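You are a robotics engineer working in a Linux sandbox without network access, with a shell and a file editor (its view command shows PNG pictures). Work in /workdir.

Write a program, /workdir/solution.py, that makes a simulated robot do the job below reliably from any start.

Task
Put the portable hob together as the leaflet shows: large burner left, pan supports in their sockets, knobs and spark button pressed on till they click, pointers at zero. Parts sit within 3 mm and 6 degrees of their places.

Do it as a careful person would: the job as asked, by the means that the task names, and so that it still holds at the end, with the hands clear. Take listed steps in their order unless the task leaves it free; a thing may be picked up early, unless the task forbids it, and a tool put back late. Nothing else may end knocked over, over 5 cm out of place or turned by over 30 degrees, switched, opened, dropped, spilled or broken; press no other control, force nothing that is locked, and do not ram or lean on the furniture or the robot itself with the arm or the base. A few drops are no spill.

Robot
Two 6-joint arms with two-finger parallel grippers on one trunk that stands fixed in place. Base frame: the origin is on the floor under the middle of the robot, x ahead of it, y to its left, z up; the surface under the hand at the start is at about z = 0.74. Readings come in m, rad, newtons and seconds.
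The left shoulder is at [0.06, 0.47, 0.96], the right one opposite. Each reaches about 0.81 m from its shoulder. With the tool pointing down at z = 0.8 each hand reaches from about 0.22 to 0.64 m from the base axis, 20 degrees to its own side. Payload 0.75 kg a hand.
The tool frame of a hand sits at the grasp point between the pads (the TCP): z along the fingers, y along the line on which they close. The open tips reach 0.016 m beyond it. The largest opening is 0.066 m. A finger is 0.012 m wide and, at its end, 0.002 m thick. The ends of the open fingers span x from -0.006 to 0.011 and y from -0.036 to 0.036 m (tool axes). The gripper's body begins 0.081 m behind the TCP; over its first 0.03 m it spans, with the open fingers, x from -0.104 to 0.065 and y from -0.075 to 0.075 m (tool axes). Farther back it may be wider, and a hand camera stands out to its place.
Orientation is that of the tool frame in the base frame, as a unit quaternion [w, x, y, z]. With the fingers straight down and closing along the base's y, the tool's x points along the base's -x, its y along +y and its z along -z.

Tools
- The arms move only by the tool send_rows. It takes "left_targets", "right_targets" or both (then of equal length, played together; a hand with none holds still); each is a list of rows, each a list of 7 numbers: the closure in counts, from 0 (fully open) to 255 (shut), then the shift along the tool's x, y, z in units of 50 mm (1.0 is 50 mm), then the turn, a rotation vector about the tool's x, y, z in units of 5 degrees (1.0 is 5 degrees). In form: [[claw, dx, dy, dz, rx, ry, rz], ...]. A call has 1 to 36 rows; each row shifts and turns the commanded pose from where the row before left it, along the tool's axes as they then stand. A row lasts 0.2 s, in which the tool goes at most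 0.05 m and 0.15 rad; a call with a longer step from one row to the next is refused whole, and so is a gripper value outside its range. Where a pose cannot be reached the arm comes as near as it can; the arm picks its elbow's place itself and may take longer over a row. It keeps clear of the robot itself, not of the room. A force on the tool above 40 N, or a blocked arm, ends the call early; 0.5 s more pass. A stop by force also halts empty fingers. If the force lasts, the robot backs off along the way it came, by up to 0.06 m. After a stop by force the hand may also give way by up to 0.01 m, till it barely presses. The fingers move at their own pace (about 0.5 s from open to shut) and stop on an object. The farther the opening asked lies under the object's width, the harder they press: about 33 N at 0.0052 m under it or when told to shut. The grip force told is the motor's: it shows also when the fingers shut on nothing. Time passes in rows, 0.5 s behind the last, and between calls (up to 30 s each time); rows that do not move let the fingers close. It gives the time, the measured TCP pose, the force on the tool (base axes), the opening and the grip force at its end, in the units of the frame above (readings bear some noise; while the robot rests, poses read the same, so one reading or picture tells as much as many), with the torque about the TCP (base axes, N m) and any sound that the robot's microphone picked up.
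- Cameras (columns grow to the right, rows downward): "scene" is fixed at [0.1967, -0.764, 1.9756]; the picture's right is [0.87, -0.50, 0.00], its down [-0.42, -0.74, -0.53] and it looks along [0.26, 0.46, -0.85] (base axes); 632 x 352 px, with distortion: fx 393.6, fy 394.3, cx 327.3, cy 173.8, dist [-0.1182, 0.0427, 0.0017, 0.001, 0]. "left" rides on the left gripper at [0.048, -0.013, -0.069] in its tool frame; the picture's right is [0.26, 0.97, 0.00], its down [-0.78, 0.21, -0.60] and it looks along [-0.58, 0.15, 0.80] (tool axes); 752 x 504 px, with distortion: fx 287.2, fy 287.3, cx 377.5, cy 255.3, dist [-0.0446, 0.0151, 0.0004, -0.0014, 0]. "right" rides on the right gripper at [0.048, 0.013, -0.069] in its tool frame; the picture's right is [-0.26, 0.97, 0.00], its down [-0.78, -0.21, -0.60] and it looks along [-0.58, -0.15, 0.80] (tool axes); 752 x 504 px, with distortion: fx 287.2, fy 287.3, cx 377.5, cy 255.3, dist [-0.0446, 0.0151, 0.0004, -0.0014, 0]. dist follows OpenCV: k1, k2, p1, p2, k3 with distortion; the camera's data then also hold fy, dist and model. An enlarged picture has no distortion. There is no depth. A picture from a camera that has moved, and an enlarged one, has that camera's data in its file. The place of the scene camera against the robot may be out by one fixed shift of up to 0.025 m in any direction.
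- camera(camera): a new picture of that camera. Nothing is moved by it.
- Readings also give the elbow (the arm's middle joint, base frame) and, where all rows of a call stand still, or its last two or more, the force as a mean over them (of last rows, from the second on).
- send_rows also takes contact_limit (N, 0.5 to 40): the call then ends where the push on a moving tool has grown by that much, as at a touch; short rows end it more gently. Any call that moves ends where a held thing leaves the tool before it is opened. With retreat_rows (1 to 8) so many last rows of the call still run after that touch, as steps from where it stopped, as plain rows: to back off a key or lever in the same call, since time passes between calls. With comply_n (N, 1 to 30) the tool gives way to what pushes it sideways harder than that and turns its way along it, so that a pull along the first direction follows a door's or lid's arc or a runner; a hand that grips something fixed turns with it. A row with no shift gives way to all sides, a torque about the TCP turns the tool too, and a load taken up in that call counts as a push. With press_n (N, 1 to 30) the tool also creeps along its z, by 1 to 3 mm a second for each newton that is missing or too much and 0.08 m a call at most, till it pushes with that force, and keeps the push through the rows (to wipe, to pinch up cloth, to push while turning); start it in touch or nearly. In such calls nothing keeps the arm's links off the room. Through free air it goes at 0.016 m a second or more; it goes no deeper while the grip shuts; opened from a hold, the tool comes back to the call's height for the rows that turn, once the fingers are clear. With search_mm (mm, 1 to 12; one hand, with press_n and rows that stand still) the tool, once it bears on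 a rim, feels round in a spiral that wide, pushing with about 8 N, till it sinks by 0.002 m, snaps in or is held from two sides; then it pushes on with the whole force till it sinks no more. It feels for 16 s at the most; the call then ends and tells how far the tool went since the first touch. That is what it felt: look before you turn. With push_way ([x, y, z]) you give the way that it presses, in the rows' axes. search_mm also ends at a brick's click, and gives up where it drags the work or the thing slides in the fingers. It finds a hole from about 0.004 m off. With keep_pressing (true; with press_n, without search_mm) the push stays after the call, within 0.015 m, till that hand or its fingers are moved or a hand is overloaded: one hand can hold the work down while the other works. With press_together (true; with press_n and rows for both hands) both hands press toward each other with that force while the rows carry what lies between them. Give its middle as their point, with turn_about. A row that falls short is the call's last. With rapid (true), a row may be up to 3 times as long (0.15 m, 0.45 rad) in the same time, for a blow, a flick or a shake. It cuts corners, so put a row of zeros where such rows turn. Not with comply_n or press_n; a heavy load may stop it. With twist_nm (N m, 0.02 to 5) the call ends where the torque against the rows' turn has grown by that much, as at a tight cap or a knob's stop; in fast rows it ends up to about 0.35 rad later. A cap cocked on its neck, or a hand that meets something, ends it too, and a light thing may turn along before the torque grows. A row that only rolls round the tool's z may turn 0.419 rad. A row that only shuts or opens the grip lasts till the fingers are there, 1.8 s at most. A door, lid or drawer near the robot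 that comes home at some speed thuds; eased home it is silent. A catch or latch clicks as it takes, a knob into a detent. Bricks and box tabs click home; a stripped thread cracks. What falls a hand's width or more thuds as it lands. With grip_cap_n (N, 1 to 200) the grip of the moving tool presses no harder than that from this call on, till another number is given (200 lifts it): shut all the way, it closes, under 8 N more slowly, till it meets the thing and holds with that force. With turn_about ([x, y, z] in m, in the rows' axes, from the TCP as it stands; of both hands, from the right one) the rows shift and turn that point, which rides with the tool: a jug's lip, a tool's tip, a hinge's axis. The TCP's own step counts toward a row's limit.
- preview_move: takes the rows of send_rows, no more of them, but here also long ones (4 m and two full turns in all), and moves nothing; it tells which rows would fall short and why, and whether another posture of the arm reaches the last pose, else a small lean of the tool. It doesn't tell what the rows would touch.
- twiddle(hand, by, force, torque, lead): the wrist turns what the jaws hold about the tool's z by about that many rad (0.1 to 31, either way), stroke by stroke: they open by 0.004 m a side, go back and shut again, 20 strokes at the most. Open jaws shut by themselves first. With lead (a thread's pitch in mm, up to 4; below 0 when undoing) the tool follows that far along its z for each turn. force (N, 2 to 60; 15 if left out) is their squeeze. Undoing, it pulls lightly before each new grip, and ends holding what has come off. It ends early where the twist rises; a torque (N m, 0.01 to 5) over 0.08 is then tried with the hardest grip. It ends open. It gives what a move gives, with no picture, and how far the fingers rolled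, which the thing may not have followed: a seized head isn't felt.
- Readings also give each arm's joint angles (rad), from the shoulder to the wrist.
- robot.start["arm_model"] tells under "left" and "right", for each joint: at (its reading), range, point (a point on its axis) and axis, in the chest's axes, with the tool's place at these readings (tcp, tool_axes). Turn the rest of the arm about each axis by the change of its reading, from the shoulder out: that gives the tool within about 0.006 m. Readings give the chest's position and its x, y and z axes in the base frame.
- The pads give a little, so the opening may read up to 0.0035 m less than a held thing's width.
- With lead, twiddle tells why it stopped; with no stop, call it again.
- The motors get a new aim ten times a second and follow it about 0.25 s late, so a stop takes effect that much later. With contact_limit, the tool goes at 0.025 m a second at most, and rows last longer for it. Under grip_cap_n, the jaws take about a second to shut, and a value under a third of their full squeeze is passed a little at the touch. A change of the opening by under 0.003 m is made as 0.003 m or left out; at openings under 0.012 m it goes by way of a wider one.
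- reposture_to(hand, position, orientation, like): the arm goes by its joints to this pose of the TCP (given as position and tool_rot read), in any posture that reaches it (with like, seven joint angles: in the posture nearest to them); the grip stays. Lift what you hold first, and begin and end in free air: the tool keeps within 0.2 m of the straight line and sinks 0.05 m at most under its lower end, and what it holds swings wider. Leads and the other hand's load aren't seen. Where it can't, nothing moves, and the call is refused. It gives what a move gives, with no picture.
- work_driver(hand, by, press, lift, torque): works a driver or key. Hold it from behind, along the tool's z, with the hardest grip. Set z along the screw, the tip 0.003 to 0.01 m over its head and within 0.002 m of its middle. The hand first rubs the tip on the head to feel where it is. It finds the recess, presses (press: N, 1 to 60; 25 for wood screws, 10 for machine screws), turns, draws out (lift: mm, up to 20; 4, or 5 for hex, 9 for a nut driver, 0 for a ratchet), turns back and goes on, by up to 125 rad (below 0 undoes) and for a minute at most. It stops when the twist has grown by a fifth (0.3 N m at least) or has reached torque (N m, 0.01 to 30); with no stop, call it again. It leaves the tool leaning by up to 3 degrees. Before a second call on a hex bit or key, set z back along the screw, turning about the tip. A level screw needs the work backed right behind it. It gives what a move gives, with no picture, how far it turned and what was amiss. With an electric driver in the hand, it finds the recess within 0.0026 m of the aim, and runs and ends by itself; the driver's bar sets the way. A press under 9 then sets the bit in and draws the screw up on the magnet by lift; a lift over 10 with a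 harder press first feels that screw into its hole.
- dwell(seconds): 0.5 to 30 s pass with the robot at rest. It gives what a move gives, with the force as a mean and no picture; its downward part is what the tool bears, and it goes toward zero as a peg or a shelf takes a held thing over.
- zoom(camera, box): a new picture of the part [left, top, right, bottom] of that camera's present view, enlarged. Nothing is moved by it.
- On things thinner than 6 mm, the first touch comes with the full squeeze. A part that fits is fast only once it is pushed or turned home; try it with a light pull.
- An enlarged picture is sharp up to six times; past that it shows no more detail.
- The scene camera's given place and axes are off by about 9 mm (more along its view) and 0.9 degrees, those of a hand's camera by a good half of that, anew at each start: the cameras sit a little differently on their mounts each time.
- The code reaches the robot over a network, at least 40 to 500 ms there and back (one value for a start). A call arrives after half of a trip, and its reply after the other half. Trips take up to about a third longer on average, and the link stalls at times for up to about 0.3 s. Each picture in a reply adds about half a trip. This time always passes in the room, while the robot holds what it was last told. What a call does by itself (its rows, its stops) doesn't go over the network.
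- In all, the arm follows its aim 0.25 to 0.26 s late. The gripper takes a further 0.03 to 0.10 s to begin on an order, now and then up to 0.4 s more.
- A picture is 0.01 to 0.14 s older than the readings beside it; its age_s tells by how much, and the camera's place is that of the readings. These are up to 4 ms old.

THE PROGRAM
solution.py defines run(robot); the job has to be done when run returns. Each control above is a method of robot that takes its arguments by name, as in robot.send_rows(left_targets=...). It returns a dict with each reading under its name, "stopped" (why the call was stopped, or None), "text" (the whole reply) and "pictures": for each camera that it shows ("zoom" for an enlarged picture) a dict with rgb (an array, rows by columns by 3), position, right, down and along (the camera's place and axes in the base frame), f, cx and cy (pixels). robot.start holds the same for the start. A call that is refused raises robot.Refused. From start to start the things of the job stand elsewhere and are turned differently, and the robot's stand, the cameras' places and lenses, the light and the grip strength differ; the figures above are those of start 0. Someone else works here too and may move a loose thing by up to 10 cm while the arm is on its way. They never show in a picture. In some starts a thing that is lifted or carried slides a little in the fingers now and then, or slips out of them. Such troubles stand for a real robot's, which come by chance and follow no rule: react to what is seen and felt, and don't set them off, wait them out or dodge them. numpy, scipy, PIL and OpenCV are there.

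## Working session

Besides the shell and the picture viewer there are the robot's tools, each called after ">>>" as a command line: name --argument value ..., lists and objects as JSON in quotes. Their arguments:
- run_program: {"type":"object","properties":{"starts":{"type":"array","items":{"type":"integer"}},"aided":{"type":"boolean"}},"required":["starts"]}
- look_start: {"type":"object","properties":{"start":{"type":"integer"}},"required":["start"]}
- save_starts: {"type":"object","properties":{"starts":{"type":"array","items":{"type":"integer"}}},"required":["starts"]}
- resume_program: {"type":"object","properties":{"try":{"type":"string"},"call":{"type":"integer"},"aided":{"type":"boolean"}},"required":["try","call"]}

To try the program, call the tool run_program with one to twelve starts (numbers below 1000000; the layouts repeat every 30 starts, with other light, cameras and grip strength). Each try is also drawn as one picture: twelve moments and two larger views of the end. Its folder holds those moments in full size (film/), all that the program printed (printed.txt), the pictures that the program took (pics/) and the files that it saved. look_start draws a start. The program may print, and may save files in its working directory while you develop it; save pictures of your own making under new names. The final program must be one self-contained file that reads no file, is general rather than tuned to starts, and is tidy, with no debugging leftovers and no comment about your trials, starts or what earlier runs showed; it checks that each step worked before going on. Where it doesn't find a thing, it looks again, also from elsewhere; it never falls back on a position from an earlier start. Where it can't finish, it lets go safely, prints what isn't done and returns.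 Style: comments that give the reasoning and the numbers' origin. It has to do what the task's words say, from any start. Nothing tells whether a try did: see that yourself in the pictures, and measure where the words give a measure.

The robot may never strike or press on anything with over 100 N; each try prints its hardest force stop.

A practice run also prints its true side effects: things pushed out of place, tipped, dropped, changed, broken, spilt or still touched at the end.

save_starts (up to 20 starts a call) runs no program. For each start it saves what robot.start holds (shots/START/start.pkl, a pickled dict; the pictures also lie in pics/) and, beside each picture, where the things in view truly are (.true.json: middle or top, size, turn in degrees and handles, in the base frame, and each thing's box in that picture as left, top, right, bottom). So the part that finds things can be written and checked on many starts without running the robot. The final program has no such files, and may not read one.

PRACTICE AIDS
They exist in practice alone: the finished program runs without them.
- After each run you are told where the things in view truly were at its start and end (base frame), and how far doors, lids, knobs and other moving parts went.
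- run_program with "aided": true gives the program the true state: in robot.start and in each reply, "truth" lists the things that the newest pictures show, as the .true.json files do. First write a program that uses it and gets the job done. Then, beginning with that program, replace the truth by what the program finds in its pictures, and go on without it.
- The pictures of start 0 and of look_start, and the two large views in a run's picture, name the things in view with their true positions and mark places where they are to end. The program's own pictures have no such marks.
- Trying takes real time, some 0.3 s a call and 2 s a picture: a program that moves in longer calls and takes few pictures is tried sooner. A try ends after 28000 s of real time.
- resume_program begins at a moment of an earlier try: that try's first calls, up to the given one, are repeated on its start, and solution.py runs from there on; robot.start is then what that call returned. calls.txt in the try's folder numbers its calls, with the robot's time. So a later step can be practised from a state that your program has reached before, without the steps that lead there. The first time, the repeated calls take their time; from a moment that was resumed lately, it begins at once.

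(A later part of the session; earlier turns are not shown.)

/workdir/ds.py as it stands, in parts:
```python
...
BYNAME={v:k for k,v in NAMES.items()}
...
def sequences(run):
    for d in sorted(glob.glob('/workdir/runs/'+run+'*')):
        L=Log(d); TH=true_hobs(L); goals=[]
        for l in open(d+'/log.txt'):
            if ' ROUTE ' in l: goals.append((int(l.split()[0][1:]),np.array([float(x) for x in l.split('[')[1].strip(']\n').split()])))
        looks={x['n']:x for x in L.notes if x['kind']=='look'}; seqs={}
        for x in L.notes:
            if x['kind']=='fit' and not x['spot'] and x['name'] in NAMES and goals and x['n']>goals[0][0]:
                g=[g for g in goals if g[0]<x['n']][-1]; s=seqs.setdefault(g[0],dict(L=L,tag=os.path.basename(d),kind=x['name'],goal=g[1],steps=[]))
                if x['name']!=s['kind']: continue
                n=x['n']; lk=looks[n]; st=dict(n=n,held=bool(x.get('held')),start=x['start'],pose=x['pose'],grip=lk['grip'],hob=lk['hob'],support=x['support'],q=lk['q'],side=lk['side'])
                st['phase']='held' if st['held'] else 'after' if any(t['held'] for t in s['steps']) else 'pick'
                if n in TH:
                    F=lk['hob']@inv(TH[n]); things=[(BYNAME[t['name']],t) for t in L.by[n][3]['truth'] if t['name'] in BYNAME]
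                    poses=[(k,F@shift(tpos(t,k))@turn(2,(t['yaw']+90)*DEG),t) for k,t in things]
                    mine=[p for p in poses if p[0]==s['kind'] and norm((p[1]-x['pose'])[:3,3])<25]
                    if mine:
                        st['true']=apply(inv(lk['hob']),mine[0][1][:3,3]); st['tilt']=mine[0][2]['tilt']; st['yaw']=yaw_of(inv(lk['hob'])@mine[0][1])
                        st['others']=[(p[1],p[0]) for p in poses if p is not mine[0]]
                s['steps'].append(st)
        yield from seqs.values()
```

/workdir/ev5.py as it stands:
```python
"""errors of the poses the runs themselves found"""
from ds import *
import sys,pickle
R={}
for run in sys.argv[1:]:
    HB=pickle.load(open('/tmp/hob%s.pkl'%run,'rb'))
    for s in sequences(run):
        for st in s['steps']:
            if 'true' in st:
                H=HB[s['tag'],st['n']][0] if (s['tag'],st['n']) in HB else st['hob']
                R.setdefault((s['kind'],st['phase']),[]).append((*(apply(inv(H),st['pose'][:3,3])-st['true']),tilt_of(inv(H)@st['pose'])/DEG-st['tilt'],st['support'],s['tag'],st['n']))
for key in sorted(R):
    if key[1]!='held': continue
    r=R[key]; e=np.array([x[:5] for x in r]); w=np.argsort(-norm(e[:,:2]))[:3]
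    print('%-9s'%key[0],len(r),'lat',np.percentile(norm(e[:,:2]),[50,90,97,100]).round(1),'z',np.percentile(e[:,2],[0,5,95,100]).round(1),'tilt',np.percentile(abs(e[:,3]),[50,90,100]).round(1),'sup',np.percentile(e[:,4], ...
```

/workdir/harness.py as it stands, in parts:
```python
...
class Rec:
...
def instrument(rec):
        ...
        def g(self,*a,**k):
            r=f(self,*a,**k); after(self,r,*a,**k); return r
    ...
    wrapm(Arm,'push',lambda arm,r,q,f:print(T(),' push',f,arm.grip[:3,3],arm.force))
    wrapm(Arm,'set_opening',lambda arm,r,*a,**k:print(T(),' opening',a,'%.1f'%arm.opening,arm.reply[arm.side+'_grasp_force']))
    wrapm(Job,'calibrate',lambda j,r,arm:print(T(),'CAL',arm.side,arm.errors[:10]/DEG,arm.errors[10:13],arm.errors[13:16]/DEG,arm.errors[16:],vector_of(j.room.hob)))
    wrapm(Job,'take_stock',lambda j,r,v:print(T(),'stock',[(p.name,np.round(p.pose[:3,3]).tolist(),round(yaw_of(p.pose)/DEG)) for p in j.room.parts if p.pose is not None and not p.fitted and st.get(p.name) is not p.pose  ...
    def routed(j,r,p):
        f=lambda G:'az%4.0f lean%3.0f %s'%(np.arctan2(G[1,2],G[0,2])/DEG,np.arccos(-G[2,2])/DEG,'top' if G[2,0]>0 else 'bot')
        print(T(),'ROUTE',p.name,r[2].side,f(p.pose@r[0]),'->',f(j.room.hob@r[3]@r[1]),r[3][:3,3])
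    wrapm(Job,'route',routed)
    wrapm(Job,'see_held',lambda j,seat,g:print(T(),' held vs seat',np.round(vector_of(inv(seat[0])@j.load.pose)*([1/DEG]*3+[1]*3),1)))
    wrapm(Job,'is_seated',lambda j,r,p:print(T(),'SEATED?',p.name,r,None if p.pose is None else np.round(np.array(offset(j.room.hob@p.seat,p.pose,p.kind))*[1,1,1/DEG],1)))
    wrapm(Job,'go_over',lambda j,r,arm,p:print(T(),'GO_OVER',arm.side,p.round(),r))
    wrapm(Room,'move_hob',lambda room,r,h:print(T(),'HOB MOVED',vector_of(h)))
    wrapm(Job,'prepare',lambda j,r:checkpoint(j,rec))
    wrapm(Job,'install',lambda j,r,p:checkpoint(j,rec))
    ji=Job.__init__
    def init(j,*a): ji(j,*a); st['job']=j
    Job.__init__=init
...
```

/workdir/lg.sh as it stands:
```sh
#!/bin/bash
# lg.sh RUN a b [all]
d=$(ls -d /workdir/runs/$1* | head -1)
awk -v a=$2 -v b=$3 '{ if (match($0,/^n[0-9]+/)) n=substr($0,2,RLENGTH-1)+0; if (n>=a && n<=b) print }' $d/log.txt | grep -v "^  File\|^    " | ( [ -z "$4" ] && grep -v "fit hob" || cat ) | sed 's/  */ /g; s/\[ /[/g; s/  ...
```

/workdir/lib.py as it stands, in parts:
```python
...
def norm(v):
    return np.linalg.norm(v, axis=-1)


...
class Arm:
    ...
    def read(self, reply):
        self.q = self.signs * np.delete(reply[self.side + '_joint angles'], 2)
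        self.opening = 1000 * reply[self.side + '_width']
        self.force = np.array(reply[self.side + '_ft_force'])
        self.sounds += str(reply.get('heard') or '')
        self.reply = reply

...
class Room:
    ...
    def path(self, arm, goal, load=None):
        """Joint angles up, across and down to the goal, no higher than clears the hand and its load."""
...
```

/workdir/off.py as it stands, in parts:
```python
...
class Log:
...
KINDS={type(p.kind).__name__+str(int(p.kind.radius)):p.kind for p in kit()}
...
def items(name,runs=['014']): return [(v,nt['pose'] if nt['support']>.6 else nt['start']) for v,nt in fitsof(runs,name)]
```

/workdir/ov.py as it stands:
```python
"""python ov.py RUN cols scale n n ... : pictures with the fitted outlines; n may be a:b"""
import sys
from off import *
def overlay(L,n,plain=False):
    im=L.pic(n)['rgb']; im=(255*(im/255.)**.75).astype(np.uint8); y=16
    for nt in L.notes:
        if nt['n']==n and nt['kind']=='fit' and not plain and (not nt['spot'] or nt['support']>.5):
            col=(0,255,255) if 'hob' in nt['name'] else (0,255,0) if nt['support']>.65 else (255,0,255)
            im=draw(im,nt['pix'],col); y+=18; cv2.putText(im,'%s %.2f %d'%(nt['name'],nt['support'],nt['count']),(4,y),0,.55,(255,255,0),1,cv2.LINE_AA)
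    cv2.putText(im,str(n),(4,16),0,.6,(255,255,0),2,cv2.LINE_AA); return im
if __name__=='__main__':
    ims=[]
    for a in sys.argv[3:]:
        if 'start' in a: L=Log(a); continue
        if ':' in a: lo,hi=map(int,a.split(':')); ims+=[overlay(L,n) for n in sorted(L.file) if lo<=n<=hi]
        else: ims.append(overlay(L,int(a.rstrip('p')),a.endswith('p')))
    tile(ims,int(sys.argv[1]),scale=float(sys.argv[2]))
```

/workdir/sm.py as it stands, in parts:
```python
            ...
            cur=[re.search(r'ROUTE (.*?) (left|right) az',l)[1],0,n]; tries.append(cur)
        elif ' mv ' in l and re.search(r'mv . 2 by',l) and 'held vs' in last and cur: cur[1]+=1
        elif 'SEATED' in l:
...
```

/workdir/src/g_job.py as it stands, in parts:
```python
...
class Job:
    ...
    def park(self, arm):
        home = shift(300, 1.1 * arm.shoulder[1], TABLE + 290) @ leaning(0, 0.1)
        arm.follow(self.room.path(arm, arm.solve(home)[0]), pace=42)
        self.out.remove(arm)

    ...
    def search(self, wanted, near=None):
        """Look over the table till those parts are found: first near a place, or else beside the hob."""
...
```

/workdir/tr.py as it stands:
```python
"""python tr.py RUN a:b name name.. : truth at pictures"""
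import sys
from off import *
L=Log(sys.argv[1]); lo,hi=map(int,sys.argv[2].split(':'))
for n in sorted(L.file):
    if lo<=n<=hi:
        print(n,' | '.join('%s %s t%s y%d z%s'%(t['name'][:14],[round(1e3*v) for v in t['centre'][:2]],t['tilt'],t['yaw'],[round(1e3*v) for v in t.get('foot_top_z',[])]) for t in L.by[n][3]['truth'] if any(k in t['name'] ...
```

View /workdir/runs/020_start29/film.png

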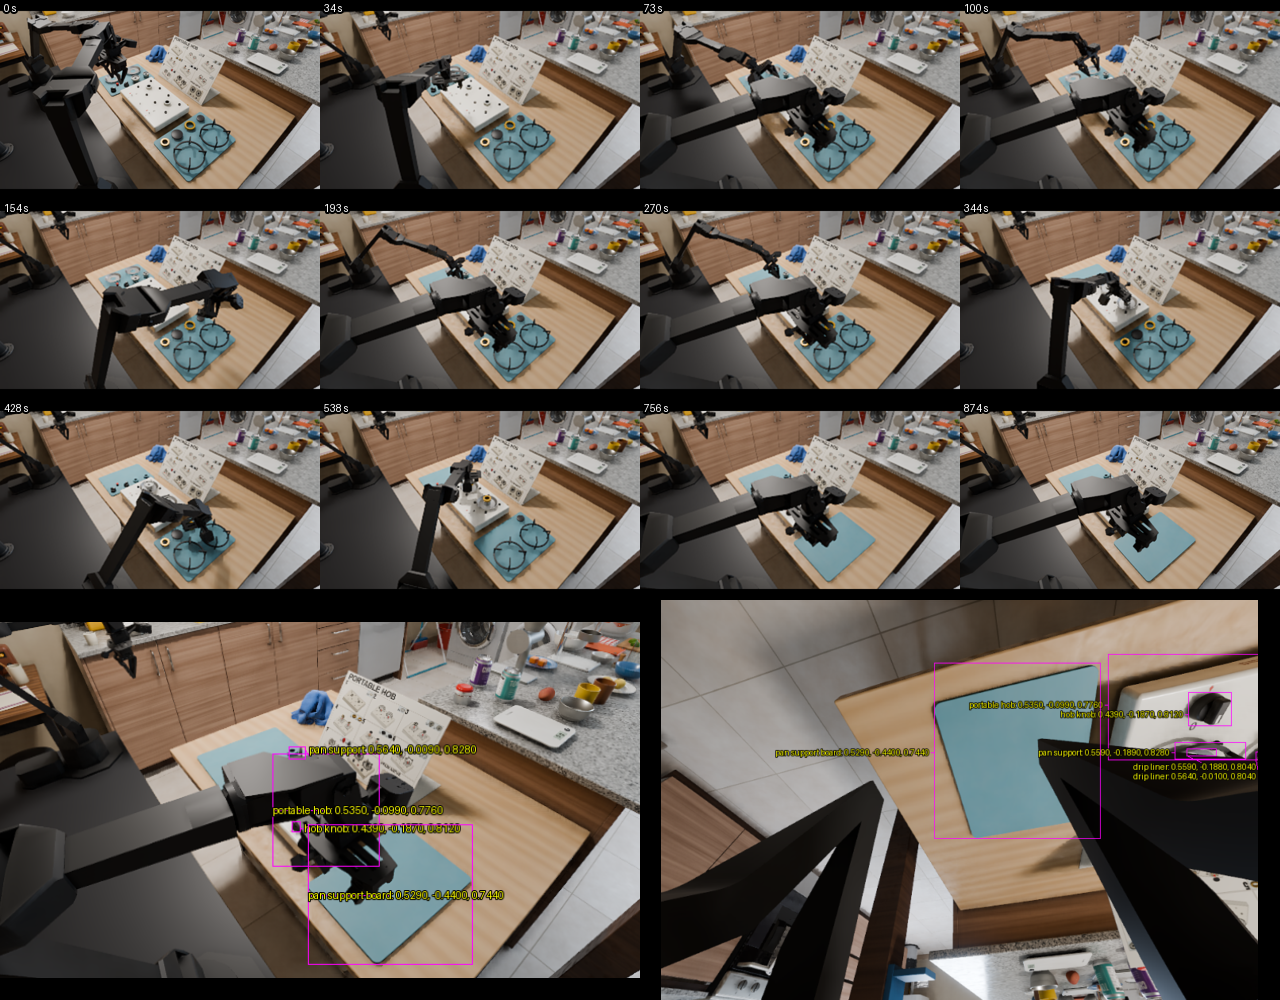

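```bash
cd /workdir && sed -i 's/home = shift(300, 1.1 \* arm.shoulder\[1\], TABLE + 290)/home = shift(330, 0.9 * arm.shoulder[1], TABLE + 290)/' src/g_job.py; python ev1.py 020 >/dev/null; python ev5.py 020; cat > ev6.py <<'E'
"""each entry step: estimated offsets before and after, truth"""
from ds import *
import sys,pickle
kind=sys.argv[1]
for run in sys.argv[2:]:
    HB=pickle.load(open('/tmp/hob%s.pkl'%run,'rb'))
    for s in sequences(run):
        if not s['kind'].startswith(kind): continue
        k=KINDS[s['kind']]; H=[st for st in s['steps'] if st['phase']=='held' and 'true' in st]
        lines=open(s['L'].d+'/log.txt').read().split('\n'); est={int(l.split()[0][1:]):np.array([float(x) for x in l.split('[')[1].strip(']').split()]) for l in lines if 'held vs seat' in l}
        mv={int(l.split()[0][1:]):l for l in lines if ' mv ' in l}
        for a,b in zip(H,H[1:]):
            m=mv.get(b['n']-1,'')
            if re.search(r'mv . 2 by',m):
                nxt=[c for c in H if c['n']>b['n']]; again=any(re.search(r'mv . 2 by',mv.get(c['n']-1,'')) for c in nxt)
                print('MISS' if again else 'ok  ',s['tag'][2:].replace('_start','/'),b['n'],a['side'][0],'est',est[a['n']][3:].round(1),est[b['n']].round(1),'true',(a['true']-s['goal']).round(1),(b['true']-s['goal']).round(1),re.sub(' +',' ',m[m.index('err'):m.index('dq')]),'q2 %.2f'%a['q'][2])
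E
python ev6.py Liner 020 | sed 's/  */ /g; s/\[ /[/g; s/ \]/]/g'
```

```text
Button9   61 lat [0.5 0.9 1.1 1.3] z [-1.9 -1.8 -0.5  0.1] tilt [0.4 0.9 2.8] sup [0.7  0.8  0.89] [('0/23', 371), ('0/22', 368), ('0/22', 374)]
Cap22     58 lat [0.5 1.3 2.7 3.2] z [-0.4 -0.2  0.4  0.5] tilt [0.4 0.8 0.9] sup [0.81 0.87 0.97] [('0/23', 433), ('0/23', 431), ('0/23', 429)]
Cap29     50 lat [0.5 0.7 0.8 1. ] z [-0.5 -0.4  0.4  0.6] tilt [0.4 0.8 6.6] sup [0.54 0.58 0.8 ] [('0/25', 222), ('0/23', 244), ('0/25', 226)]
Head22    131 lat [0.6 1.1 1.6 2.7] z [-1.3 -1.  -0.2 -0.1] tilt [0.5 0.9 4.6] sup [0.82 0.88 0.93] [('0/26', 147), ('0/22', 162), ('0/29', 149)]
Head29    60 lat [0.5 0.8 1.  1.1] z [-0.9 -0.8 -0.2  1. ] tilt [0.3 0.7 1.4] sup [0.84 0.86 0.92] [('0/25', 168), ('0/23', 188), ('0/23', 186)]
Knob18    181 lat [0.8 1.4 1.6 2.9] z [-2.9 -1.4  0.6  0.8] tilt [0.6 2.5 7. ] sup [0.65 0.69 0.93] [('0/21', 338), ('0/23', 388), ('0/25', 323)]
Liner57   240 lat [0.6 1.  1.3 2.1] z [-0.8 -0.4  0.4  0.7] tilt [0.3 0.6 1. ] sup [0.55 0.76 0.84] [('0/26', 100), ('0/28', 77), ('0/26', 102)]
Ring22    48 lat [1.  1.5 1.8 2.1] z [-0.8 -0.4  1.4  1.9] tilt [0.4 0.8 0.9] sup [0.6  0.61 0.76] [('0/21', 211), ('0/22', 220), ('0/21', 209)]
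Ring29    49 lat [0.7 1.  1.3 1.3] z [-1.  -0.8  1.4  1.6] tilt [0.3 0.6 0.9] sup [0.53 0.58 0.67] [('0/23', 212), ('0/23', 206), ('0/23', 210)]
Support71 102 lat [0.5 1.1 1.5 2.3] z [-1.2 -0.8  0.4  1.5] tilt [0.3 0.6 0.8] sup [0.47 0.53 0.69] [('0/23', 301), ('0/20', 295), ('0/23', 283)]
ok 0/18 60 l est [-0.4 -1. 25.1] [0.2 0.4 -0.1 0.3 0.3 6.3] true [0.5 -0.6 25.2] [0.6 0.4 6.] err [-0. -0. -0.8] q2 1.06
ok 0/18 80 r est [0.1 -0.3 21.2] [0. -0.1 -0.1 0.3 -0.1 9.7] true [0.2 0.4 21.2] [0.2 0.4 10.] err [0.1 0.3 1.] q2 1.30
ok 0/18 101 l est [-0.2 0.4 20.9] [-0.1 0.5 -0.3 -1.2 0.6 6.5] true [-0.4 0.5 21.] [-1.4 0.5 6.2] err [-0.9 0.5 -1.1] q2 1.09
ok 0/19 60 l est [-0.2 -0.4 22.7] [-0. 0. -0.4 0.4 -0.6 8.5] true [0.1 -0.3 22.8] [0.1 -1.3 8.8] err [1.2 -0.5 0.6] q2 1.03
ok 0/19 80 r est [-0. 0.7 21.7] [0.2 -0.2 0.2 0.7 -0.1 9.] true [-0.3 0.7 21.8] [0.7 0.7 9.] err [1.3 0.1 0.4] q2 1.42
MISS 0/19 101 l est [0.9 -1. 22.7] [-1.5 0.4 -0.6 1.2 -2.7 16.1] true [1.1 -0.3 22.8] [2.1 -1.2 16.] err [3.9 -0.9 7.7] q2 1.03
MISS 0/19 110 l est [-1. 1.7 20.3] [-0.7 0.3 -0.5 -0.6 -0.9 14.4] true [-1.9 0.7 20.2] [0.1 -1.3 14.] err [1.5 -0.9 6.2] q2 1.04
MISS 0/19 119 l est [-1.2 0.9 20.4] [-1.4 1.2 -1.1 0.3 -1. 14.] true [-1.9 -0.3 20.] [1.1 -0.3 14.] err [1.6 -0.9 4.6] q2 1.04
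MISS 0/19 128 l est [-1. 0.9 21.2] [-1.3 0.5 -0.9 -0.3 -1. 14.] true [-0.9 -0.3 21.2] [0.1 -1.3 14.] err [1.4 -0.2 4.4] q2 1.07
ok 0/19 137 l est [0.1 0.5 22.9] [-0.7 -0.1 -0.3 0.5 -0.4 13.2] true [0.1 -0.3 23.] [0.1 -0.3 13.2] err [0.8 -0.5 3.5] q2 1.07
ok 0/20 59 l est [0.9 0. 21.8] [0.4 0.2 0. -0.9 1.5 5.6] true [1. 0.2 21.8] [-1. 1.2 5.8] err [-1.4 0. -1.6] q2 1.02
ok 0/20 79 r est [0.8 -0.7 24.2] [0.1 0.2 0.1 0. 0.7 7.5] true [1.2 0.2 24.] [0.2 1.2 7.2] err [-0.2 0.3 -0.8] q2 1.34
MISS 0/20 100 l est [-0.1 0.1 21.3] [-1.8 0.1 -0.7 -0.5 -0.9 14.3] true [-0. -0.8 21.2] [1. -0.8 14.2] err [0.4 -1.3 5.4] q2 0.99
ok 0/20 109 l est [-1.1 1. 19.1] [0.4 0.1 -0.1 -0.4 0.8 6.4] true [-1. -0.8 19.] [-0. 0.2 6.2] err [-0.4 0.1 -1.] q2 1.00
MISS 0/21 57 l est [-0.2 -0.7 23.1] [-2.2 0.9 -0.9 -0.2 -1.3 14.7] true [-0.6 -1. 23.2] [0.4 -1.1 14.8] err [1. -0.7 3.5] q2 1.22
ok 0/21 66 l est [-0.8 -0.9 23.1] [0.2 0.6 0.2 -0.5 1.2 5.4] true [-0.6 -1. 23.2] [-1.5 1. 5.2] err [-1.3 0.8 -3.2] q2 1.24
ok 0/21 86 r est [-0.6 0.3 21.8] [-0.5 -0.3 0.4 0.5 -0.8 8.1] true [-1. 0.7 21.8] [1. 0.6 8.] err [1.6 -0.2 0.6] q2 1.47
ok 0/21 107 l est [-0.1 0.3 22.7] [0. -0.1 -0. 0.5 -0.3 8.8] true [-0.5 -0. 23.] [0.5 -0.1 9.] err [0.4 -1.1 1.4] q2 1.21
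ok 0/22 65 l est [0.3 -1.1 24.6] [0. 0.2 0.1 -0.4 1.6 7.2] true [1. -0.6 25.] [-2. 0.5 7.2] err [-1.6 0.5 -0.2] q2 1.01
MISS 0/22 85 r est [0.3 -0.1 22.3] [0.9 -1.3 0.5 1.3 0.1 13.7] true [-0.5 0.3 22.2] [0.5 1.3 14.] err [1.6 -0. 4.4] q2 1.38
ok 0/22 94 r est [-0.5 2.2 22.7] [-0. 0.4 0.1 -0.7 -0.2 5.8] true [-2.5 1.4 23.] [-0.6 -0.7 6.] err [-0.5 -0.2 -1.7] q2 1.39
ok 0/22 116 l est [0.2 -0.8 24.7] [0.2 0.6 -0.2 -1.5 0.3 5.3] true [-0. -0.6 25.] [-2. 0.5 5.2] err [-1.2 0.1 -1.9] q2 1.01
MISS 0/23 65 l est [0.5 -0.8 20.9] [-1.7 0.4 -0.6 0.2 -0.5 14.3] true [0.6 -1.1 21.] [0.6 -1.1 14.] err [1.2 0.1 4.] q2 1.09
ok 0/23 74 l est [1.2 0.7 21.9] [0.3 0.1 -0.2 -0.1 0.7 6.3] true [0.6 -0.1 21.8] [-0.4 -0.1 6.2] err [-0.6 -0. -0.7] q2 1.11
ok 0/23 95 r est [0.5 -1.2 21.8] [0.4 0.3 0.1 -1.3 0.3 7.2] true [1.1 -0.1 21.8] [-0.9 -0.1 7.] err [-1.3 -0.8 -0.3] q2 1.31
MISS 0/23 117 l est [-1. 0. 23.4] [0. 0.5 0.1 -3.4 1. 7.8] true [-1.4 -1.1 23.] [0.6 -1.1 7.8] err [-0.8 0.3 -1.2] q2 1.10
ok 0/23 126 l est [-0.6 -0.5 21.6] [-0. 0.4 0. -0.6 0.2 6.2] true [-0.4 -1.1 21.2] [-0.4 -1.1 6.2] err [-0.9 0.1 -1.5] q2 1.10
ok 0/24 62 l est [-0.2 -0.8 20.9] [-0.1 0.7 -0.4 0.7 0.1 7.] true [0.7 -0.5 21.] [0.7 0.5 7.] err [1.1 0.3 -1.2] q2 1.11
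MISS 0/24 86 r est [-1. 0.4 22.] [0.3 -0.7 0.3 0.2 -0.4 13.7] true [-1.2 0.5 22.] [0.8 0.5 13.] err [0.7 0.5 4.3] q2 1.38
ok 0/24 95 r est [3.1 -0.5 23.6] [0.4 -0.1 -0. -1.4 -0.1 11.4] true [2.8 1.5 23.8] [-1.2 -0.5 11.2] err [-1.1 -0.6 2.6] q2 1.37
ok 0/24 116 l est [-0. -0.2 22.7] [0. 0.6 0.1 0. 0. 4.6] true [-0.3 -0.5 22.8] [-0.3 0.5 5.] err [0.1 0.2 -2.8] q2 1.10
ok 0/25 59 l est [1. 0.5 20.8] [-0.3 0.1 -0.2 0.7 0. 10.9] true [0.5 0.1 20.8] [0.5 0.1 10.8] err [1. 0.5 2.1] q2 1.11
ok 0/25 80 r est [-0.1 -0. 22.2] [-0.1 0.2 0.2 0.3 -0.4 7.9] true [-0.4 0.1 21.8] [0.6 0.1 7.8] err [0.4 0.6 0.] q2 1.33
ok 0/25 103 l est [2. 0.6 22.8] [0.3 -0.1 0.2 0.8 0.7 7.4] true [1.5 0.1 22.8] [0.5 0.1 7.2] err [0.9 0.4 0.7] q2 1.10
MISS 0/26 57 l est [0.4 1.1 19.8] [-1.4 0.4 -0.6 0.4 -0.5 13.5] true [-0.4 1.3 19.8] [0.6 -0.7 14.] err [1.2 0.7 3.6] q2 1.08
MISS 0/26 66 l est [-0.6 1. 22.2] [-1.6 0.6 -0.7 0.3 -1.1 14.4] true [-1.4 0.3 22.] [0.6 -0.7 14.2] err [1.3 -0.4 3.9] q2 1.09
MISS 0/26 75 l est [-1.1 1.2 20.4] [-2. 0.8 -0.4 1. -2.2 15.8] true [-1.4 0.3 20.2] [1.6 -1.7 16.] err [2.9 -0.7 6.5] q2 1.09
ok 0/26 84 l est [-0.1 0.2 23.8] [0.1 0. 0. 0.4 -0.3 7.8] true [-0.4 0.3 24.] [0.6 0.3 8.] err [0.2 0.1 -0.3] q2 1.12
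ok 0/26 104 r est [-0.4 -0.4 22.2] [-0.1 0.5 0. -0.6 -0.1 6.5] true [0.9 -0.7 22.] [0.9 -0.7 6.2] err [-0.4 -0.2 -0.8] q2 1.39
ok 0/26 125 l est [-0.6 0. 21.7] [-0.1 0.1 -0.3 0.3 -0.4 9.1] true [-0.4 0.3 22.] [0.6 -0.7 9.] err [0.7 -0.6 0.7] q2 1.04
ok 0/27 57 l est [-0.3 -0.2 23.2] [0.1 0.2 -0.1 -0.6 0. 6.8] true [-0.3 -0.8 23.2] [-0.3 -0.8 6.8] err [-0.7 -0.1 -1.7] q2 1.07
ok 0/27 77 r est [-1.2 0.2 20.9] [-0.2 0. 0.4 0. 0.7 8.7] true [-1.3 -0.1 21.] [-0.3 1. 8.8] err [-0.4 0.5 -0.5] q2 1.35
MISS 0/27 99 l est [0.6 -0. 20.7] [-0.9 0.1 -0.2 -0.2 -0.4 14.1] true [0.6 0.2 20.8] [0.7 -0.8 14.] err [0.6 -1.1 5.4] q2 1.05
MISS 0/27 108 l est [-0.3 0.4 20.7] [-0.7 -0.2 -0.3 -0.1 -0.4 13.9] true [-0.4 0.2 20.8] [0.7 -0.8 13.8] err [0.8 0.2 4.] q2 1.05
ok 0/27 117 l est [-0.2 0.6 20.7] [0. -0.2 -0.4 -0.3 -0.4 8.] true [-0.4 0.2 20.8] [-0.3 -0.8 8.] err [0.2 -0.6 0.4] q2 1.04
ok 0/28 61 l est [1.6 -1.2 23.6] [-0. -0.4 -0.2 0.5 0.4 10.4] true [2.1 -1. 23.2] [0.1 0. 10.2] err [-0. -0.6 3.6] q2 1.09
ok 0/28 83 r est [0.2 0.9 23.8] [-0.4 0.4 0.4 -0.8 0. 6.1] true [0.9 1. 23.2] [-0.1 0. 6.] err [-1.2 -0.8 -2.4] q2 1.38
ok 0/28 105 l est [1.8 0.2 25.4] [0.7 0.2 0.1 -0.9 1.2 10.2] true [2.1 0. 25.8] [-0.9 1.1 10.] err [-0.5 0.7 2.2] q2 1.12
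ok 0/29 62 l est [-0.6 1.2 21.3] [-0.3 -0.2 0. 1.2 -0.1 9.3] true [-1.5 0.5 21.2] [0.5 0.5 9.] err [1.5 0. 2.2] q2 1.15
ok 0/29 82 r est [-0.8 1.2 21.6] [-0. 0.2 0.2 -0.1 0.6 7.9] true [-1.2 0.4 21.8] [-1.2 0.4 7.8] err [-0.1 0.3 0.3] q2 1.36
ok 0/29 103 l est [1. 0.9 23.3] [-0.1 0.1 -0.1 0.9 -0.1 8.4] true [1.5 0.5 23.2] [0.5 -0.5 8.8] err [1.3 -0.4 1.4] q2 1.14
```

```bash
cd /workdir && for k in Head Ring Cap Supp Knob Butt; do echo $k $(python ev6.py $k 017 019 020 | tee /tmp/o.txt | grep -c ^ok); grep MISS /tmp/o.txt | sed 's/  */ /g; s/\[ /[/g; s/ \]/]/g'; done; ./lg.sh 020_start26 130 200 | grep -v "held Head\|fit hob" | cut -c1-150 | sed -n '1,12p;44,75p'
```

```text
Head 69
MISS 0/26 145 l est [-0.3 0.4 19.3] [-0.1 -0.6 0.2 1. 0.1 12.6] true [-0.4 0.3 19.8] [0.6 -0.7 13.2] err [1.6 -0.7 5.5] q2 0.64
MISS 0/26 156 l est [0.3 0.1 23.3] [-0.2 -0.6 0.1 1.8 -0.5 12.8] true [0.6 -0.7 24.] [1.6 -0.7 14.] err [1.1 -0.8 4.4] q2 0.95
Ring 46
Cap 46
Supp 44
MISS 7/11 286 r est [-2.1 1.6 8.] [-0.1 -0.7 -0.1 1.7 -0.5 3.] true [-1.6 -1.9 8.2] [0.5 1.1 3.2] err [0.7 1.7 6.1] q2 0.67
MISS 7/5 284 r est [-1.8 1.6 9.4] [-0.1 0.1 -0.1 -2.5 -1.6 0.2] true [-2.1 -1.2 9.2] [0.9 -2.2 0.2] err [2.3 -3. 1.4] q2 0.63
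MISS 9/15 285 r est [-0.7 -0.7 13.8] [-0.1 -0.1 0. 1.3 0.5 4.] true [0.1 -0.3 16.2] [0.1 0.7 4.5] err [0.7 1.2 5.3] q2 1.00
MISS 9/16 266 r est [-1.5 0.2 10.9] [-0. -0.1 0. 0.9 0.6 4.3] true [-1.6 -0.7 11.] [-0.6 1.3 4.2] err [0.3 0.9 4.5] q2 1.16
MISS 0/21 268 r est [-2.4 -0.3 9.6] [-0.1 -0.2 -0.1 1.8 -0.2 4.7] true [-1.7 -2. 9.5] [0.5 0.9 5.2] err [1.3 1. 5.2] q2 1.23
Knob 66
MISS 0/21 338 r est [-0.5 0. 19.] [2. 6.7 0.1 -4. 1.2 3.5] true [-1.3 -0.3 18.8] [-1.2 0.7 3.8] err [-0.4 -0.3 0.1] q2 1.78
MISS 0/21 347 r est [0.3 -0.5 19.2] [-0.2 1.8 0. 2. 0.7 13.] true [1.7 -1.5 19.1] [2.8 0.5 12.3] err [2.4 0.6 7.] q2 1.84
Butt 22
MISS 0/29 376 l est [-1.2 -0.1 14.3] [0.4 0.2 0.1 0.8 0.9 10.6] true [-0.4 1.5 15.8] [0.7 -1.4 10.6] err [1.8 -0.9 5.1] q2 0.67
n130 t267 fit Liner57 sup 0.83 n 114 d [-0.1 -0.1 0.] [0.6 -0.1 0.]
n130 t267 fit Liner57 sup 0.82 n 111 d [-0.2 -0.1 0.] [0.6 -0.2 -0.1]
n130 t267 SEATED? left drip liner True [0.6 0. 0.]
CHECKPOINT 130
n130 t267 SEATED? small burner head False [424.6 -47.2 0.]
n130 t267 ROUTE small burner head left az -25 lean 37 top -> az -50 lean 37 top [0. 90. 0.5]
n131 t274 mv l 1 by [125.6 157.6 -25.1] err [0.6 -1.3 0.5] dq [-2 1 -3 3 -1 -4] F [-8 3 2] w 57.5
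n132 t274 fit Head22 sup 0.99 n 143 d [0.1 -0.1 -0.] [0.5 -1. 0.3]
n133 t276 mv l 1 by [-0.1 0.3 -18.2] err [0. 2.1 0.3] dq [1 -2 0 11 5 -10] F [-3 2 2] w 57.5
n134 t276 fit Head22 sup 0.98 n 141 d [0.1 -0.1 -0.] [0.3 1.4 -0.3]
n135 t278 mv l 1 by [0.3 -0.7 -17.] err [-1.7 -0.1 -1.6] dq [-1 1 0 2 7 3] F [-5 2 3] w 57.5
n136 t280 opening (0,) 42.6 32.1
n168 t322 mv l 1 by [0.8 -0. -8.] err [0.1 -0.3 1.1] dq [0 -1 1 -14 0 15] F [-7 4 5] w 42.6
n169 t322 held vs seat [0.1 -0.2 0. 0.2 -0.1 -0.3]
n170 t324 opening (58,) 57.5 0.2
n171 t326 mv l 1 by [0. -0. 30.5] err [0.3 -0.9 5.2] dq [0 -6 -4 14 6 -9] F [7 -6 -4] w 57.5
n171 t326 SEATED? small burner head False [178.8 1.4 0.]
n171 t326 ROUTE small burner head right az 50 lean 25 top -> az 60 lean 25 top [0. -90. 0.5]
n172 t333 mv l 1 by [-263.5 534.5 170.5] err [-0.1 -0.4 1.7] dq [-1 -3 -3 -1 4 -1] F [5 1 2] w 57.5
n173 t338 mv r 1 by [261.8 499.4 -171.2] err [-1.9 2.2 -1.9] dq [3 1 6 3 -7 -5] F [-10 -8 1] w 58.0
n174 t338 fit Head22 sup 0.95 n 137 d [0.2 -0.1 -0.] [0.6 2. -1.2]
n175 t340 mv r 1 by [3.3 -0.6 -17.3] err [-1.5 -0.8 -4.1] dq [0 8 -6 2 10 0] F [-4 -4 2] w 58.0
n176 t340 fit Head22 sup 0.95 n 137 d [0.1 -0.1 -0.] [0.2 0.1 -0.5]
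n177 t342 mv r 1 by [1.7 0.7 -12.9] err [-1.6 -0. -6.4] dq [0 9 2 5 -3 -3] F [0 0 1] w 58.0
n178 t344 mv r 1 by [1.6 0. 6.4] err [2.8 2.6 10.8] dq [0 -7 -16 0 4 2] F [11 10 -2] w 58.0
n179 t346 mv r 1 by [-2.8 -2.6 -10.8] err [-1.6 -1. -5.7] dq [0 5 7 1 -3 0] F [3 3 2] w 58.0
n180 t347 mv r 1 by [1.6 1. 5.7] err [1.5 1. 11.1] dq [-2 -14 -5 5 6 -3] F [-1 -1 -4] w 58.0
n181 t349 opening (0,) 0.0 24.8
small burner head: the fingers did not close on it
n182 t351 opening (58,) 58.0 0.0
n183 t353 mv r 1 by [0. 0. 30.5] err [-0.3 -0.2 -1.1] dq [0 2 -2 0 3 -2] F [9 8 -1] w 58.0
n184 t355 mv r 1 by [-36.7 -100.1 137.] err [0.5 -0.2 1.7] dq [-2 -1 -2 3 0 -1] F [7 5 0] w 65.9
n185 t355 stock [('small burner head', [562.0, -15.0, 797.0], 0)]
n185 t355 SEATED? small burner head False [180.3 -0.5 0.]
n185 t355 ROUTE small burner head right az 50 lean 28 top -> az 55 lean 28 top [0. -90. 0.5]
n186 t358 mv r 1 by [31.7 100.1 -144.] err [-1.8 2.9 -0.6] dq [5 4 -6 -1 2 2] F [-8 -7 1] w 58.0
n187 t358 fit Head22 sup 0.97 n 139 d [0.1 -0.1 -0.] [0.9 -0.4 0.6]
n188 t360 mv r 1 by [2.8 -3.2 -16.8] err [-0.8 1.1 -0.8] dq [2 6 -10 0 9 0] F [2 1 1] w 58.0
n189 t360 fit Head22 sup 0.97 n 140 d [0.1 -0.1 -0.] [0.2 0.4 0.6]
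n190 t362 mv r 1 by [1. -0.7 -15.1] err [-0.4 -1.2 -1.8] dq [0 3 -3 -3 7 1] F [2 2 2] w 58.0
n191 t364 opening (0,) 43.0 32.2
n192 t366 mv r 1 by [0. 0. 28.] err [0.5 -0.8 0.8] dq [-2 1 -5 2 7 0] F [10 8 -3] w 43.0
n193 t369 mv r 2 by [-1.6 -180.2 11.9] err [2. -0.9 0.4] dq [-4 2 -4 6 -1 -5] F [8 3 -3] w 43.0
n194 t369 held vs seat [0.4 -0.6 -0.1 2.2 -1.8 41.8]
```

```bash
cd /workdir && cat > ev7.py <<'E'
"""final approach of the picks"""
import sys,glob,re,os,numpy as np,collections
C=collections.Counter()
for run in sys.argv[1:]:
  for d in sorted(glob.glob('/workdir/runs/'+run+'*')):
    seq=[]; name=''
    for l in open(d+'/log.txt'):
        if ' ROUTE ' in l: name=re.search(r'ROUTE (.*?) (left|right) az',l)[1]
        if ' fit ' in l: seq=[]
        elif ' mv ' in l: seq.append([[float(x) for x in g.split()] for g in re.findall(r'\[(.*?)\]',l)[:2]])
        elif 'opening (0,)' in l:
            C[len(seq)]+=1
            if len(seq)>2: print(os.path.basename(d)[2:],l.split()[0],name,' '.join('%+.0f:(%.0f %.0f %.1f)'%(b[2],*e) for b,e in seq))
print(sorted(C.items()))
E
python ev7.py 017 019 020
```

```text
7_start11 n113 left drip liner -15:(-0 2 -2.0) +2:(1 2 -1.1) +1:(-0 1 -1.4)
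7_start11 n356 right knob -14:(-1 -0 -3.6) +4:(0 1 4.8) -5:(-1 0 -3.1) +3:(-2 -0 -3.3)
7_start5 n72 right drip liner -4:(-1 2 -0.3) -12:(4 -1 1.1) -1:(-0 -0 0.7)
7_start8 n130 left drip liner -16:(1 4 2.1) -2:(-0 -2 -2.7) +3:(-0 -2 -1.6) +2:(0 0 -1.1)
9_start15 n134 small burner head -6:(-0 -0 2.0) -14:(2 -1 4.9) -5:(0 0 0.2)
9_start16 n137 small burner head -3:(-2 -4 -7.7) +8:(2 0 4.3) -17:(0 1 1.1)
9_start17 n348 right knob -20:(-1 -0 -2.4) +2:(2 1 2.6) -3:(-1 -0 -1.8)
9_start17 n374 spark button -20:(1 -2 -2.5) +2:(-1 -1 -3.0) +3:(0 0 -0.2)
9_start9 n156 small burner head -0:(1 -1 -0.2) +0:(1 -1 1.1) -14:(-1 -0 -0.2)
9_start9 n179 large burner head -3:(2 -1 0.9) -1:(-1 -0 -0.0) -12:(-0 -0 -0.7)
0_start18 n177 large flame ring -17:(2 3 5.9) -6:(3 2 6.1) -6:(3 3 5.1) -5:(2 3 4.5)
0_start18 n240 small burner cap -6:(0 3 0.5) -0:(-0 2 -1.2) +1:(-0 2 0.2) -12:(-0 1 2.2)
0_start18 n282 right pan support -19:(-2 1 -3.7) +4:(-1 0 -2.8) +3:(-1 -0 -2.5) +2:(-1 0 -1.0)
0_start21 n329 right knob -18:(-1 -1 -3.3) +3:(1 2 5.7) -6:(-0 -2 -3.2) +3:(1 -0 2.9)
0_start22 n153 small burner head -13:(-1 -0 -3.1) +3:(2 0 3.1) -3:(-1 -1 -3.0) +3:(1 1 6.8)
0_start24 n53 right drip liner -17:(-1 1 -2.6) +3:(-2 -1 -2.4) +2:(0 -1 -0.7)
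0_start24 n77 right drip liner -4:(1 -1 -2.1) +2:(3 -1 4.0) -4:(0 -2 -2.4) +2:(2 1 2.7) -15:(-1 0 0.0)
0_start24 n153 small burner head -0:(0 -2 2.5) -15:(-1 -3 -7.3) +7:(3 2 4.2) -4:(-1 2 1.8)
0_start24 n217 small flame ring -4:(2 1 1.5) -2:(-1 -0 -0.2) -13:(-2 -0 -1.0)
0_start25 n94 left drip liner -4:(-0 0 -2.3) +2:(-1 0 -2.0) -10:(1 1 1.6)
0_start25 n117 small burner head -2:(2 2 0.5) -0:(1 -0 1.3) -14:(-1 -0 -1.1)
0_start26 n181 small burner head -13:(-2 -0 -6.4) +6:(3 3 10.8) -11:(-2 -1 -5.7) +6:(2 1 11.1)
0_start27 n154 small burner head -13:(-0 -0 -4.7) +5:(1 0 5.4) -5:(0 -0 -1.2)
0_start27 n237 large burner cap -1:(1 -0 -1.4) -10:(2 -0 2.1) -2:(-0 2 -0.1) +0:(-0 -0 0.1)
0_start28 n52 right drip liner -3:(0 1 -1.5) +2:(0 0 -2.2) -10:(0 -0 1.0)
0_start28 n74 right drip liner -6:(-0 -1 -1.5) -11:(-1 3 -1.2) +1:(-0 -0 -0.8)
0_start28 n265 left pan support -4:(1 -2 1.8) -2:(1 -0 0.8) -16:(-2 1 -3.5) +4:(-0 2 -0.3)
0_start28 n326 right knob -4:(2 -2 -1.6) +2:(1 0 3.4) -19:(-0 0 -1.1)
[(1, 271), (2, 71), (3, 16), (4, 11), (5, 1)]
```

```bash
cd /workdir && ./lg.sh 020_start18 167 192 | cut -c1-150; python tr.py 020_start18 167:192 "large flame" "support" | cut -c1-190; python ov.py 2 0.8 020_start18 171 181
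```

```text
n167 t371 fit Head29 sup 0.99 n 142 d [-0. 0. 0.] [-0. -0.4 -0.1]
n167 t371 fit Head29 sup 0.99 n 142 d [-0.2 0.1 -0.] [-0.1 -0.5 -0.1]
n167 t371 SEATED? large burner head True [0.4 -0.1 0.]
CHECKPOINT 167
n167 t371 SEATED? large flame ring False [341.8 -76.9 0.]
n167 t371 ROUTE large flame ring right az 75 lean 31 top -> az 52 lean 31 top [0. 90. 28.]
n168 t379 mv l 1 by [-287. 525.6 171.5] err [-0.8 -0.2 -0.7] dq [3 -2 4 -3 0 4] F [4 0 1] w 65.9
n169 t384 mv r 1 by [270.4 166.2 -237.8] err [-1.6 0.9 -0.3] dq [1 -3 9 5 -4 -6] F [-6 0 1] w 65.6
n170 t384 fit Ring29 sup 0.74 n 113 d [-0.1 -0. -0.] [-0.7 0.5 0.3]
n171 t386 mv r 1 by [0.9 -0.3 -17.4] err [0.7 0.5 0.5] dq [0 -2 3 9 -6 -4] F [0 0 2] w 65.6
n172 t386 fit Ring29 sup 0.72 n 111 d [-0.1 0.1 -0.] [-0.1 0.3 0.2]
n173 t388 mv r 1 by [-0.8 -0.2 -17.3] err [2.5 3.4 5.9] dq [4 -9 -1 10 0 -12] F [-8 0 11] w 65.0
n174 t390 mv r 1 by [-2.5 -3.4 -5.9] err [3.3 2.5 6.1] dq [2 -9 -1 12 -2 -24] F [-4 0 13] w 65.3
n175 t391 mv r 1 by [-3.3 -2.5 -6.1] err [3. 3.4 5.1] dq [4 -7 -1 13 -4 -36] F [-4 2 16] w 65.6
n176 t393 mv r 1 by [-3. -3.4 -5.1] err [2.4 3. 4.5] dq [2 -7 3 19 -5 -50] F [-2 3 16] w 65.9
n177 t394 opening (0,) 56.3 27.6
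n178 t396 mv r 1 by [0. 0. 17.] err [-9.2 -3.9 -16.7] dq [-7 24 17 2 -4 -5] F [7 0 -5] w 56.3
n179 t401 mv r 3 by [28.7 344.2 108.] err [-0.8 1.1 6.] dq [2 -15 13 -2 -7 -4] F [2 1 1] w 56.3
n180 t401 held Ring29 sup 0.67 n 104 d [-0.1 -0.1 -0.] [-0.2 0.2 -1.6]
n180 t401 held vs seat [0.3 -0.4 0.2 -1.3 -0.3 37.5]
n181 t403 mv r 1 by [1.5 -0.2 -17.5] err [-1.3 -0.3 -8.5] dq [2 6 13 -4 -12 3] F [2 2 2] w 56.3
n182 t403 held Ring29 sup 0.68 n 107 d [-0. -0. -0.] [-0.1 -0.1 -0.1]
n182 t403 held vs seat [-0.5 0. -0.1 -0.9 -1. 11.8]
n183 t405 mv r 1 by [1.2 0.5 0.3] err [-0.3 -0.1 -2.3] dq [2 0 6 -7 -5 7] F [9 7 -1] w 56.3
n184 t405 held Ring29 sup 0.67 n 105 d [-0. -0. -0.] [-0. 0. 0.]
n184 t405 held vs seat [-0.2 -0.2 -0.2 -0.4 -0.3 10.1]
n185 t408 mv r 2 by [0.4 0. -12.1] err [0.6 -0.6 2.5] dq [0 -6 3 -6 -1 10] F [2 0 5] w 56.3
n186 t408 held Ring29 sup 0.53 n 83 d [-0. -0. -0.] [0. -0.1 -0.1]
n186 t408 held vs seat [0.1 -0.1 -0.4 0.5 0.2 0.9]
n187 t410 opening (66.0,) 65.9 0.1
n188 t412 mv r 1 by [0. 0. 31.] err [-0. 0.4 3.2] dq [0 -5 1 2 0 0] F [9 8 -1] w 65.9
n189 t412 fit Ring29 sup 0.64 n 77 d [-0. -0. -0.] [0.4 0.8 -0.3]
n189 t412 fit Ring29 sup 0.70 n 84 d [-2.7 -2.1 -0.] [0.8 0.2 -0.4]
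n189 t412 SEATED? large flame ring True [0.9 -0.3 0.]
CHECKPOINT 189
n189 t412 SEATED? small flame ring False [250.1 -77.8 0.]
n189 t412 ROUTE small flame ring right az 165 lean 19 top -> az 72 lean 19 top [0. -90. 28.]
n190 t420 mv r 3 by [-187.4 -347.1 -81.2] err [-2.5 0.2 -2.1] dq [1 2 7 3 -4 -1] F [0 1 2] w 57.9
n191 t420 fit Ring22 sup 0.92 n 131 d [-0.5 0.1 0.] [-0.7 -0.1 1.5]
n192 t421 mv r 1 by [1.9 -0.3 -14.4] err [-0.1 0.1 -0.] dq [0 0 0 0 1 4] F [-1 0 2] w 57.9
167 large flame ri [567, -358] t0 y-90 z[748, 764] | pan support [442, -482] t0 y-90 z[748, 810] | pan support [612, -482] t0 y-90 z[748, 810]
170 large flame ri [567, -358] t0 y-90 z[748, 764] | pan support [442, -482] t0 y-90 z[748, 810] | pan support [618, -453] t0 y-88 z[748, 810]
172 large flame ri [567, -358] t0 y-90 z[748, 764] | pan support [442, -482] t0 y-90 z[748, 810] | pan support [618, -453] t0 y-88 z[748, 810]
180 large flame ri [590, -17] t1 y-113 z[861, 878] | pan support [442, -482] t0 y-90 z[748, 810] | pan support [609, -458] t0 y-86 z[748, 810]
182 large flame ri [590, -18] t1 y-114 z[836, 853] | pan support [442, -482] t0 y-90 z[748, 810] | pan support [609, -458] t0 y-86 z[748, 810]
184 large flame ri [591, -17] t1 y-114 z[834, 851] | pan support [442, -482] t0 y-90 z[748, 810] | pan support [609, -458] t0 y-86 z[748, 810]
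186 large flame ri [592, -17] t0 y-114 z[825, 841] | pan support [442, -482] t0 y-90 z[748, 810] | pan support [609, -458] t0 y-86 z[748, 810]
189 large flame ri [592, -17] t0 y-114 z[825, 841] | pan support [442, -482] t0 y-90 z[748, 810] | pan support [609, -458] t0 y-86 z[748, 810]
191 large flame ri [592, -17] t0 y-114 z[825, 841] | pan support [442, -482] t0 y-90 z[748, 810] | pan support [609, -458] t0 y-86 z[748, 810]Traceback (most recent call last):
  File "/workdir/ov.py", line 16, in <module>
    else: ims.append(overlay(L,int(a.rstrip('p')),a.endswith('p')))
                     ~~~~~~~^^^^^^^^^^^^^^^^^^^^^^^^^^^^^^^^^^^^^^
  File "/workdir/ov.py", line 5, in overlay
    im=L.pic(n)['rgb']; im=(255*(im/255.)**.75).astype(np.uint8); y=16
       ~~~~~^^^
  File "/workdir/off.py", line 9, in pic
    p=dict(s.by[n][3]['pictures']['zoom']); p['rgb']=cv2.imread(s.file[n])[...,::-1].copy(); return p
           ~~~~~~~~~~~~~~~~~~~~~~^^^^^^^^
KeyError: 'zoom'
```

```bash
cd /workdir && cat > ev8.py <<'E'
"""things that moved while off the hob and not held"""
from ds import *
import sys
for run in sys.argv[1:]:
  for d in sorted(glob.glob('/workdir/runs/'+run+'*')):
    L=Log(d); known=[]; routes=[(int(l.split()[0][1:]),re.search(r'ROUTE (.*?) (left|right) az',l)[1]) for l in open(d+'/log.txt') if ' ROUTE ' in l]
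    for n,r in [(0,L.start)]+[(l[0],l[3]) for l in L.log]:
        for t in r.get('truth') or []:
            p=np.array(t['centre'])*1e3
            if t['name'] in BYNAME and t['foot_top_z'][0]>.7555: continue
            c=[k for k in known if k['name']==t['name'] and norm(k['p']-p)<(112 if n>40 else 60 if 'knob' in t['name'] else 105)]
            if not c: known.append(dict(name=t['name'],p=p,yaw=t['yaw'],n=n)); continue
            k=min(c,key=lambda k:norm(k['p']-p))
            if norm(k['p']-p)>3 or t['tilt']>3 and t['name'] in BYNAME: print(os.path.basename(d)[2:],'n%d-%d'%(k['n'],n),t['name'],k['p'][:2].astype(int),'by',(p-k['p']).astype(int),'yaw',t['yaw']-k['yaw'],'tilt',t['tilt'],'| during',[x[1] for x in routes if x[0]<n][-1:])
            k.update(p=p,yaw=t['yaw'],n=n)
E
python ev8.py 015 016 017 018 019 020 | sed 's/  */ /g; s/\[ /[/g'
```

```text
Traceback (most recent call last):
  File "/workdir/ev8.py", line 12, in <module>
    if not c: known.append(dict(name=t['name'],p=p,yaw=t['yaw'],n=n)); continue
                                                       ~^^^^^^^
KeyError: 'yaw'
```

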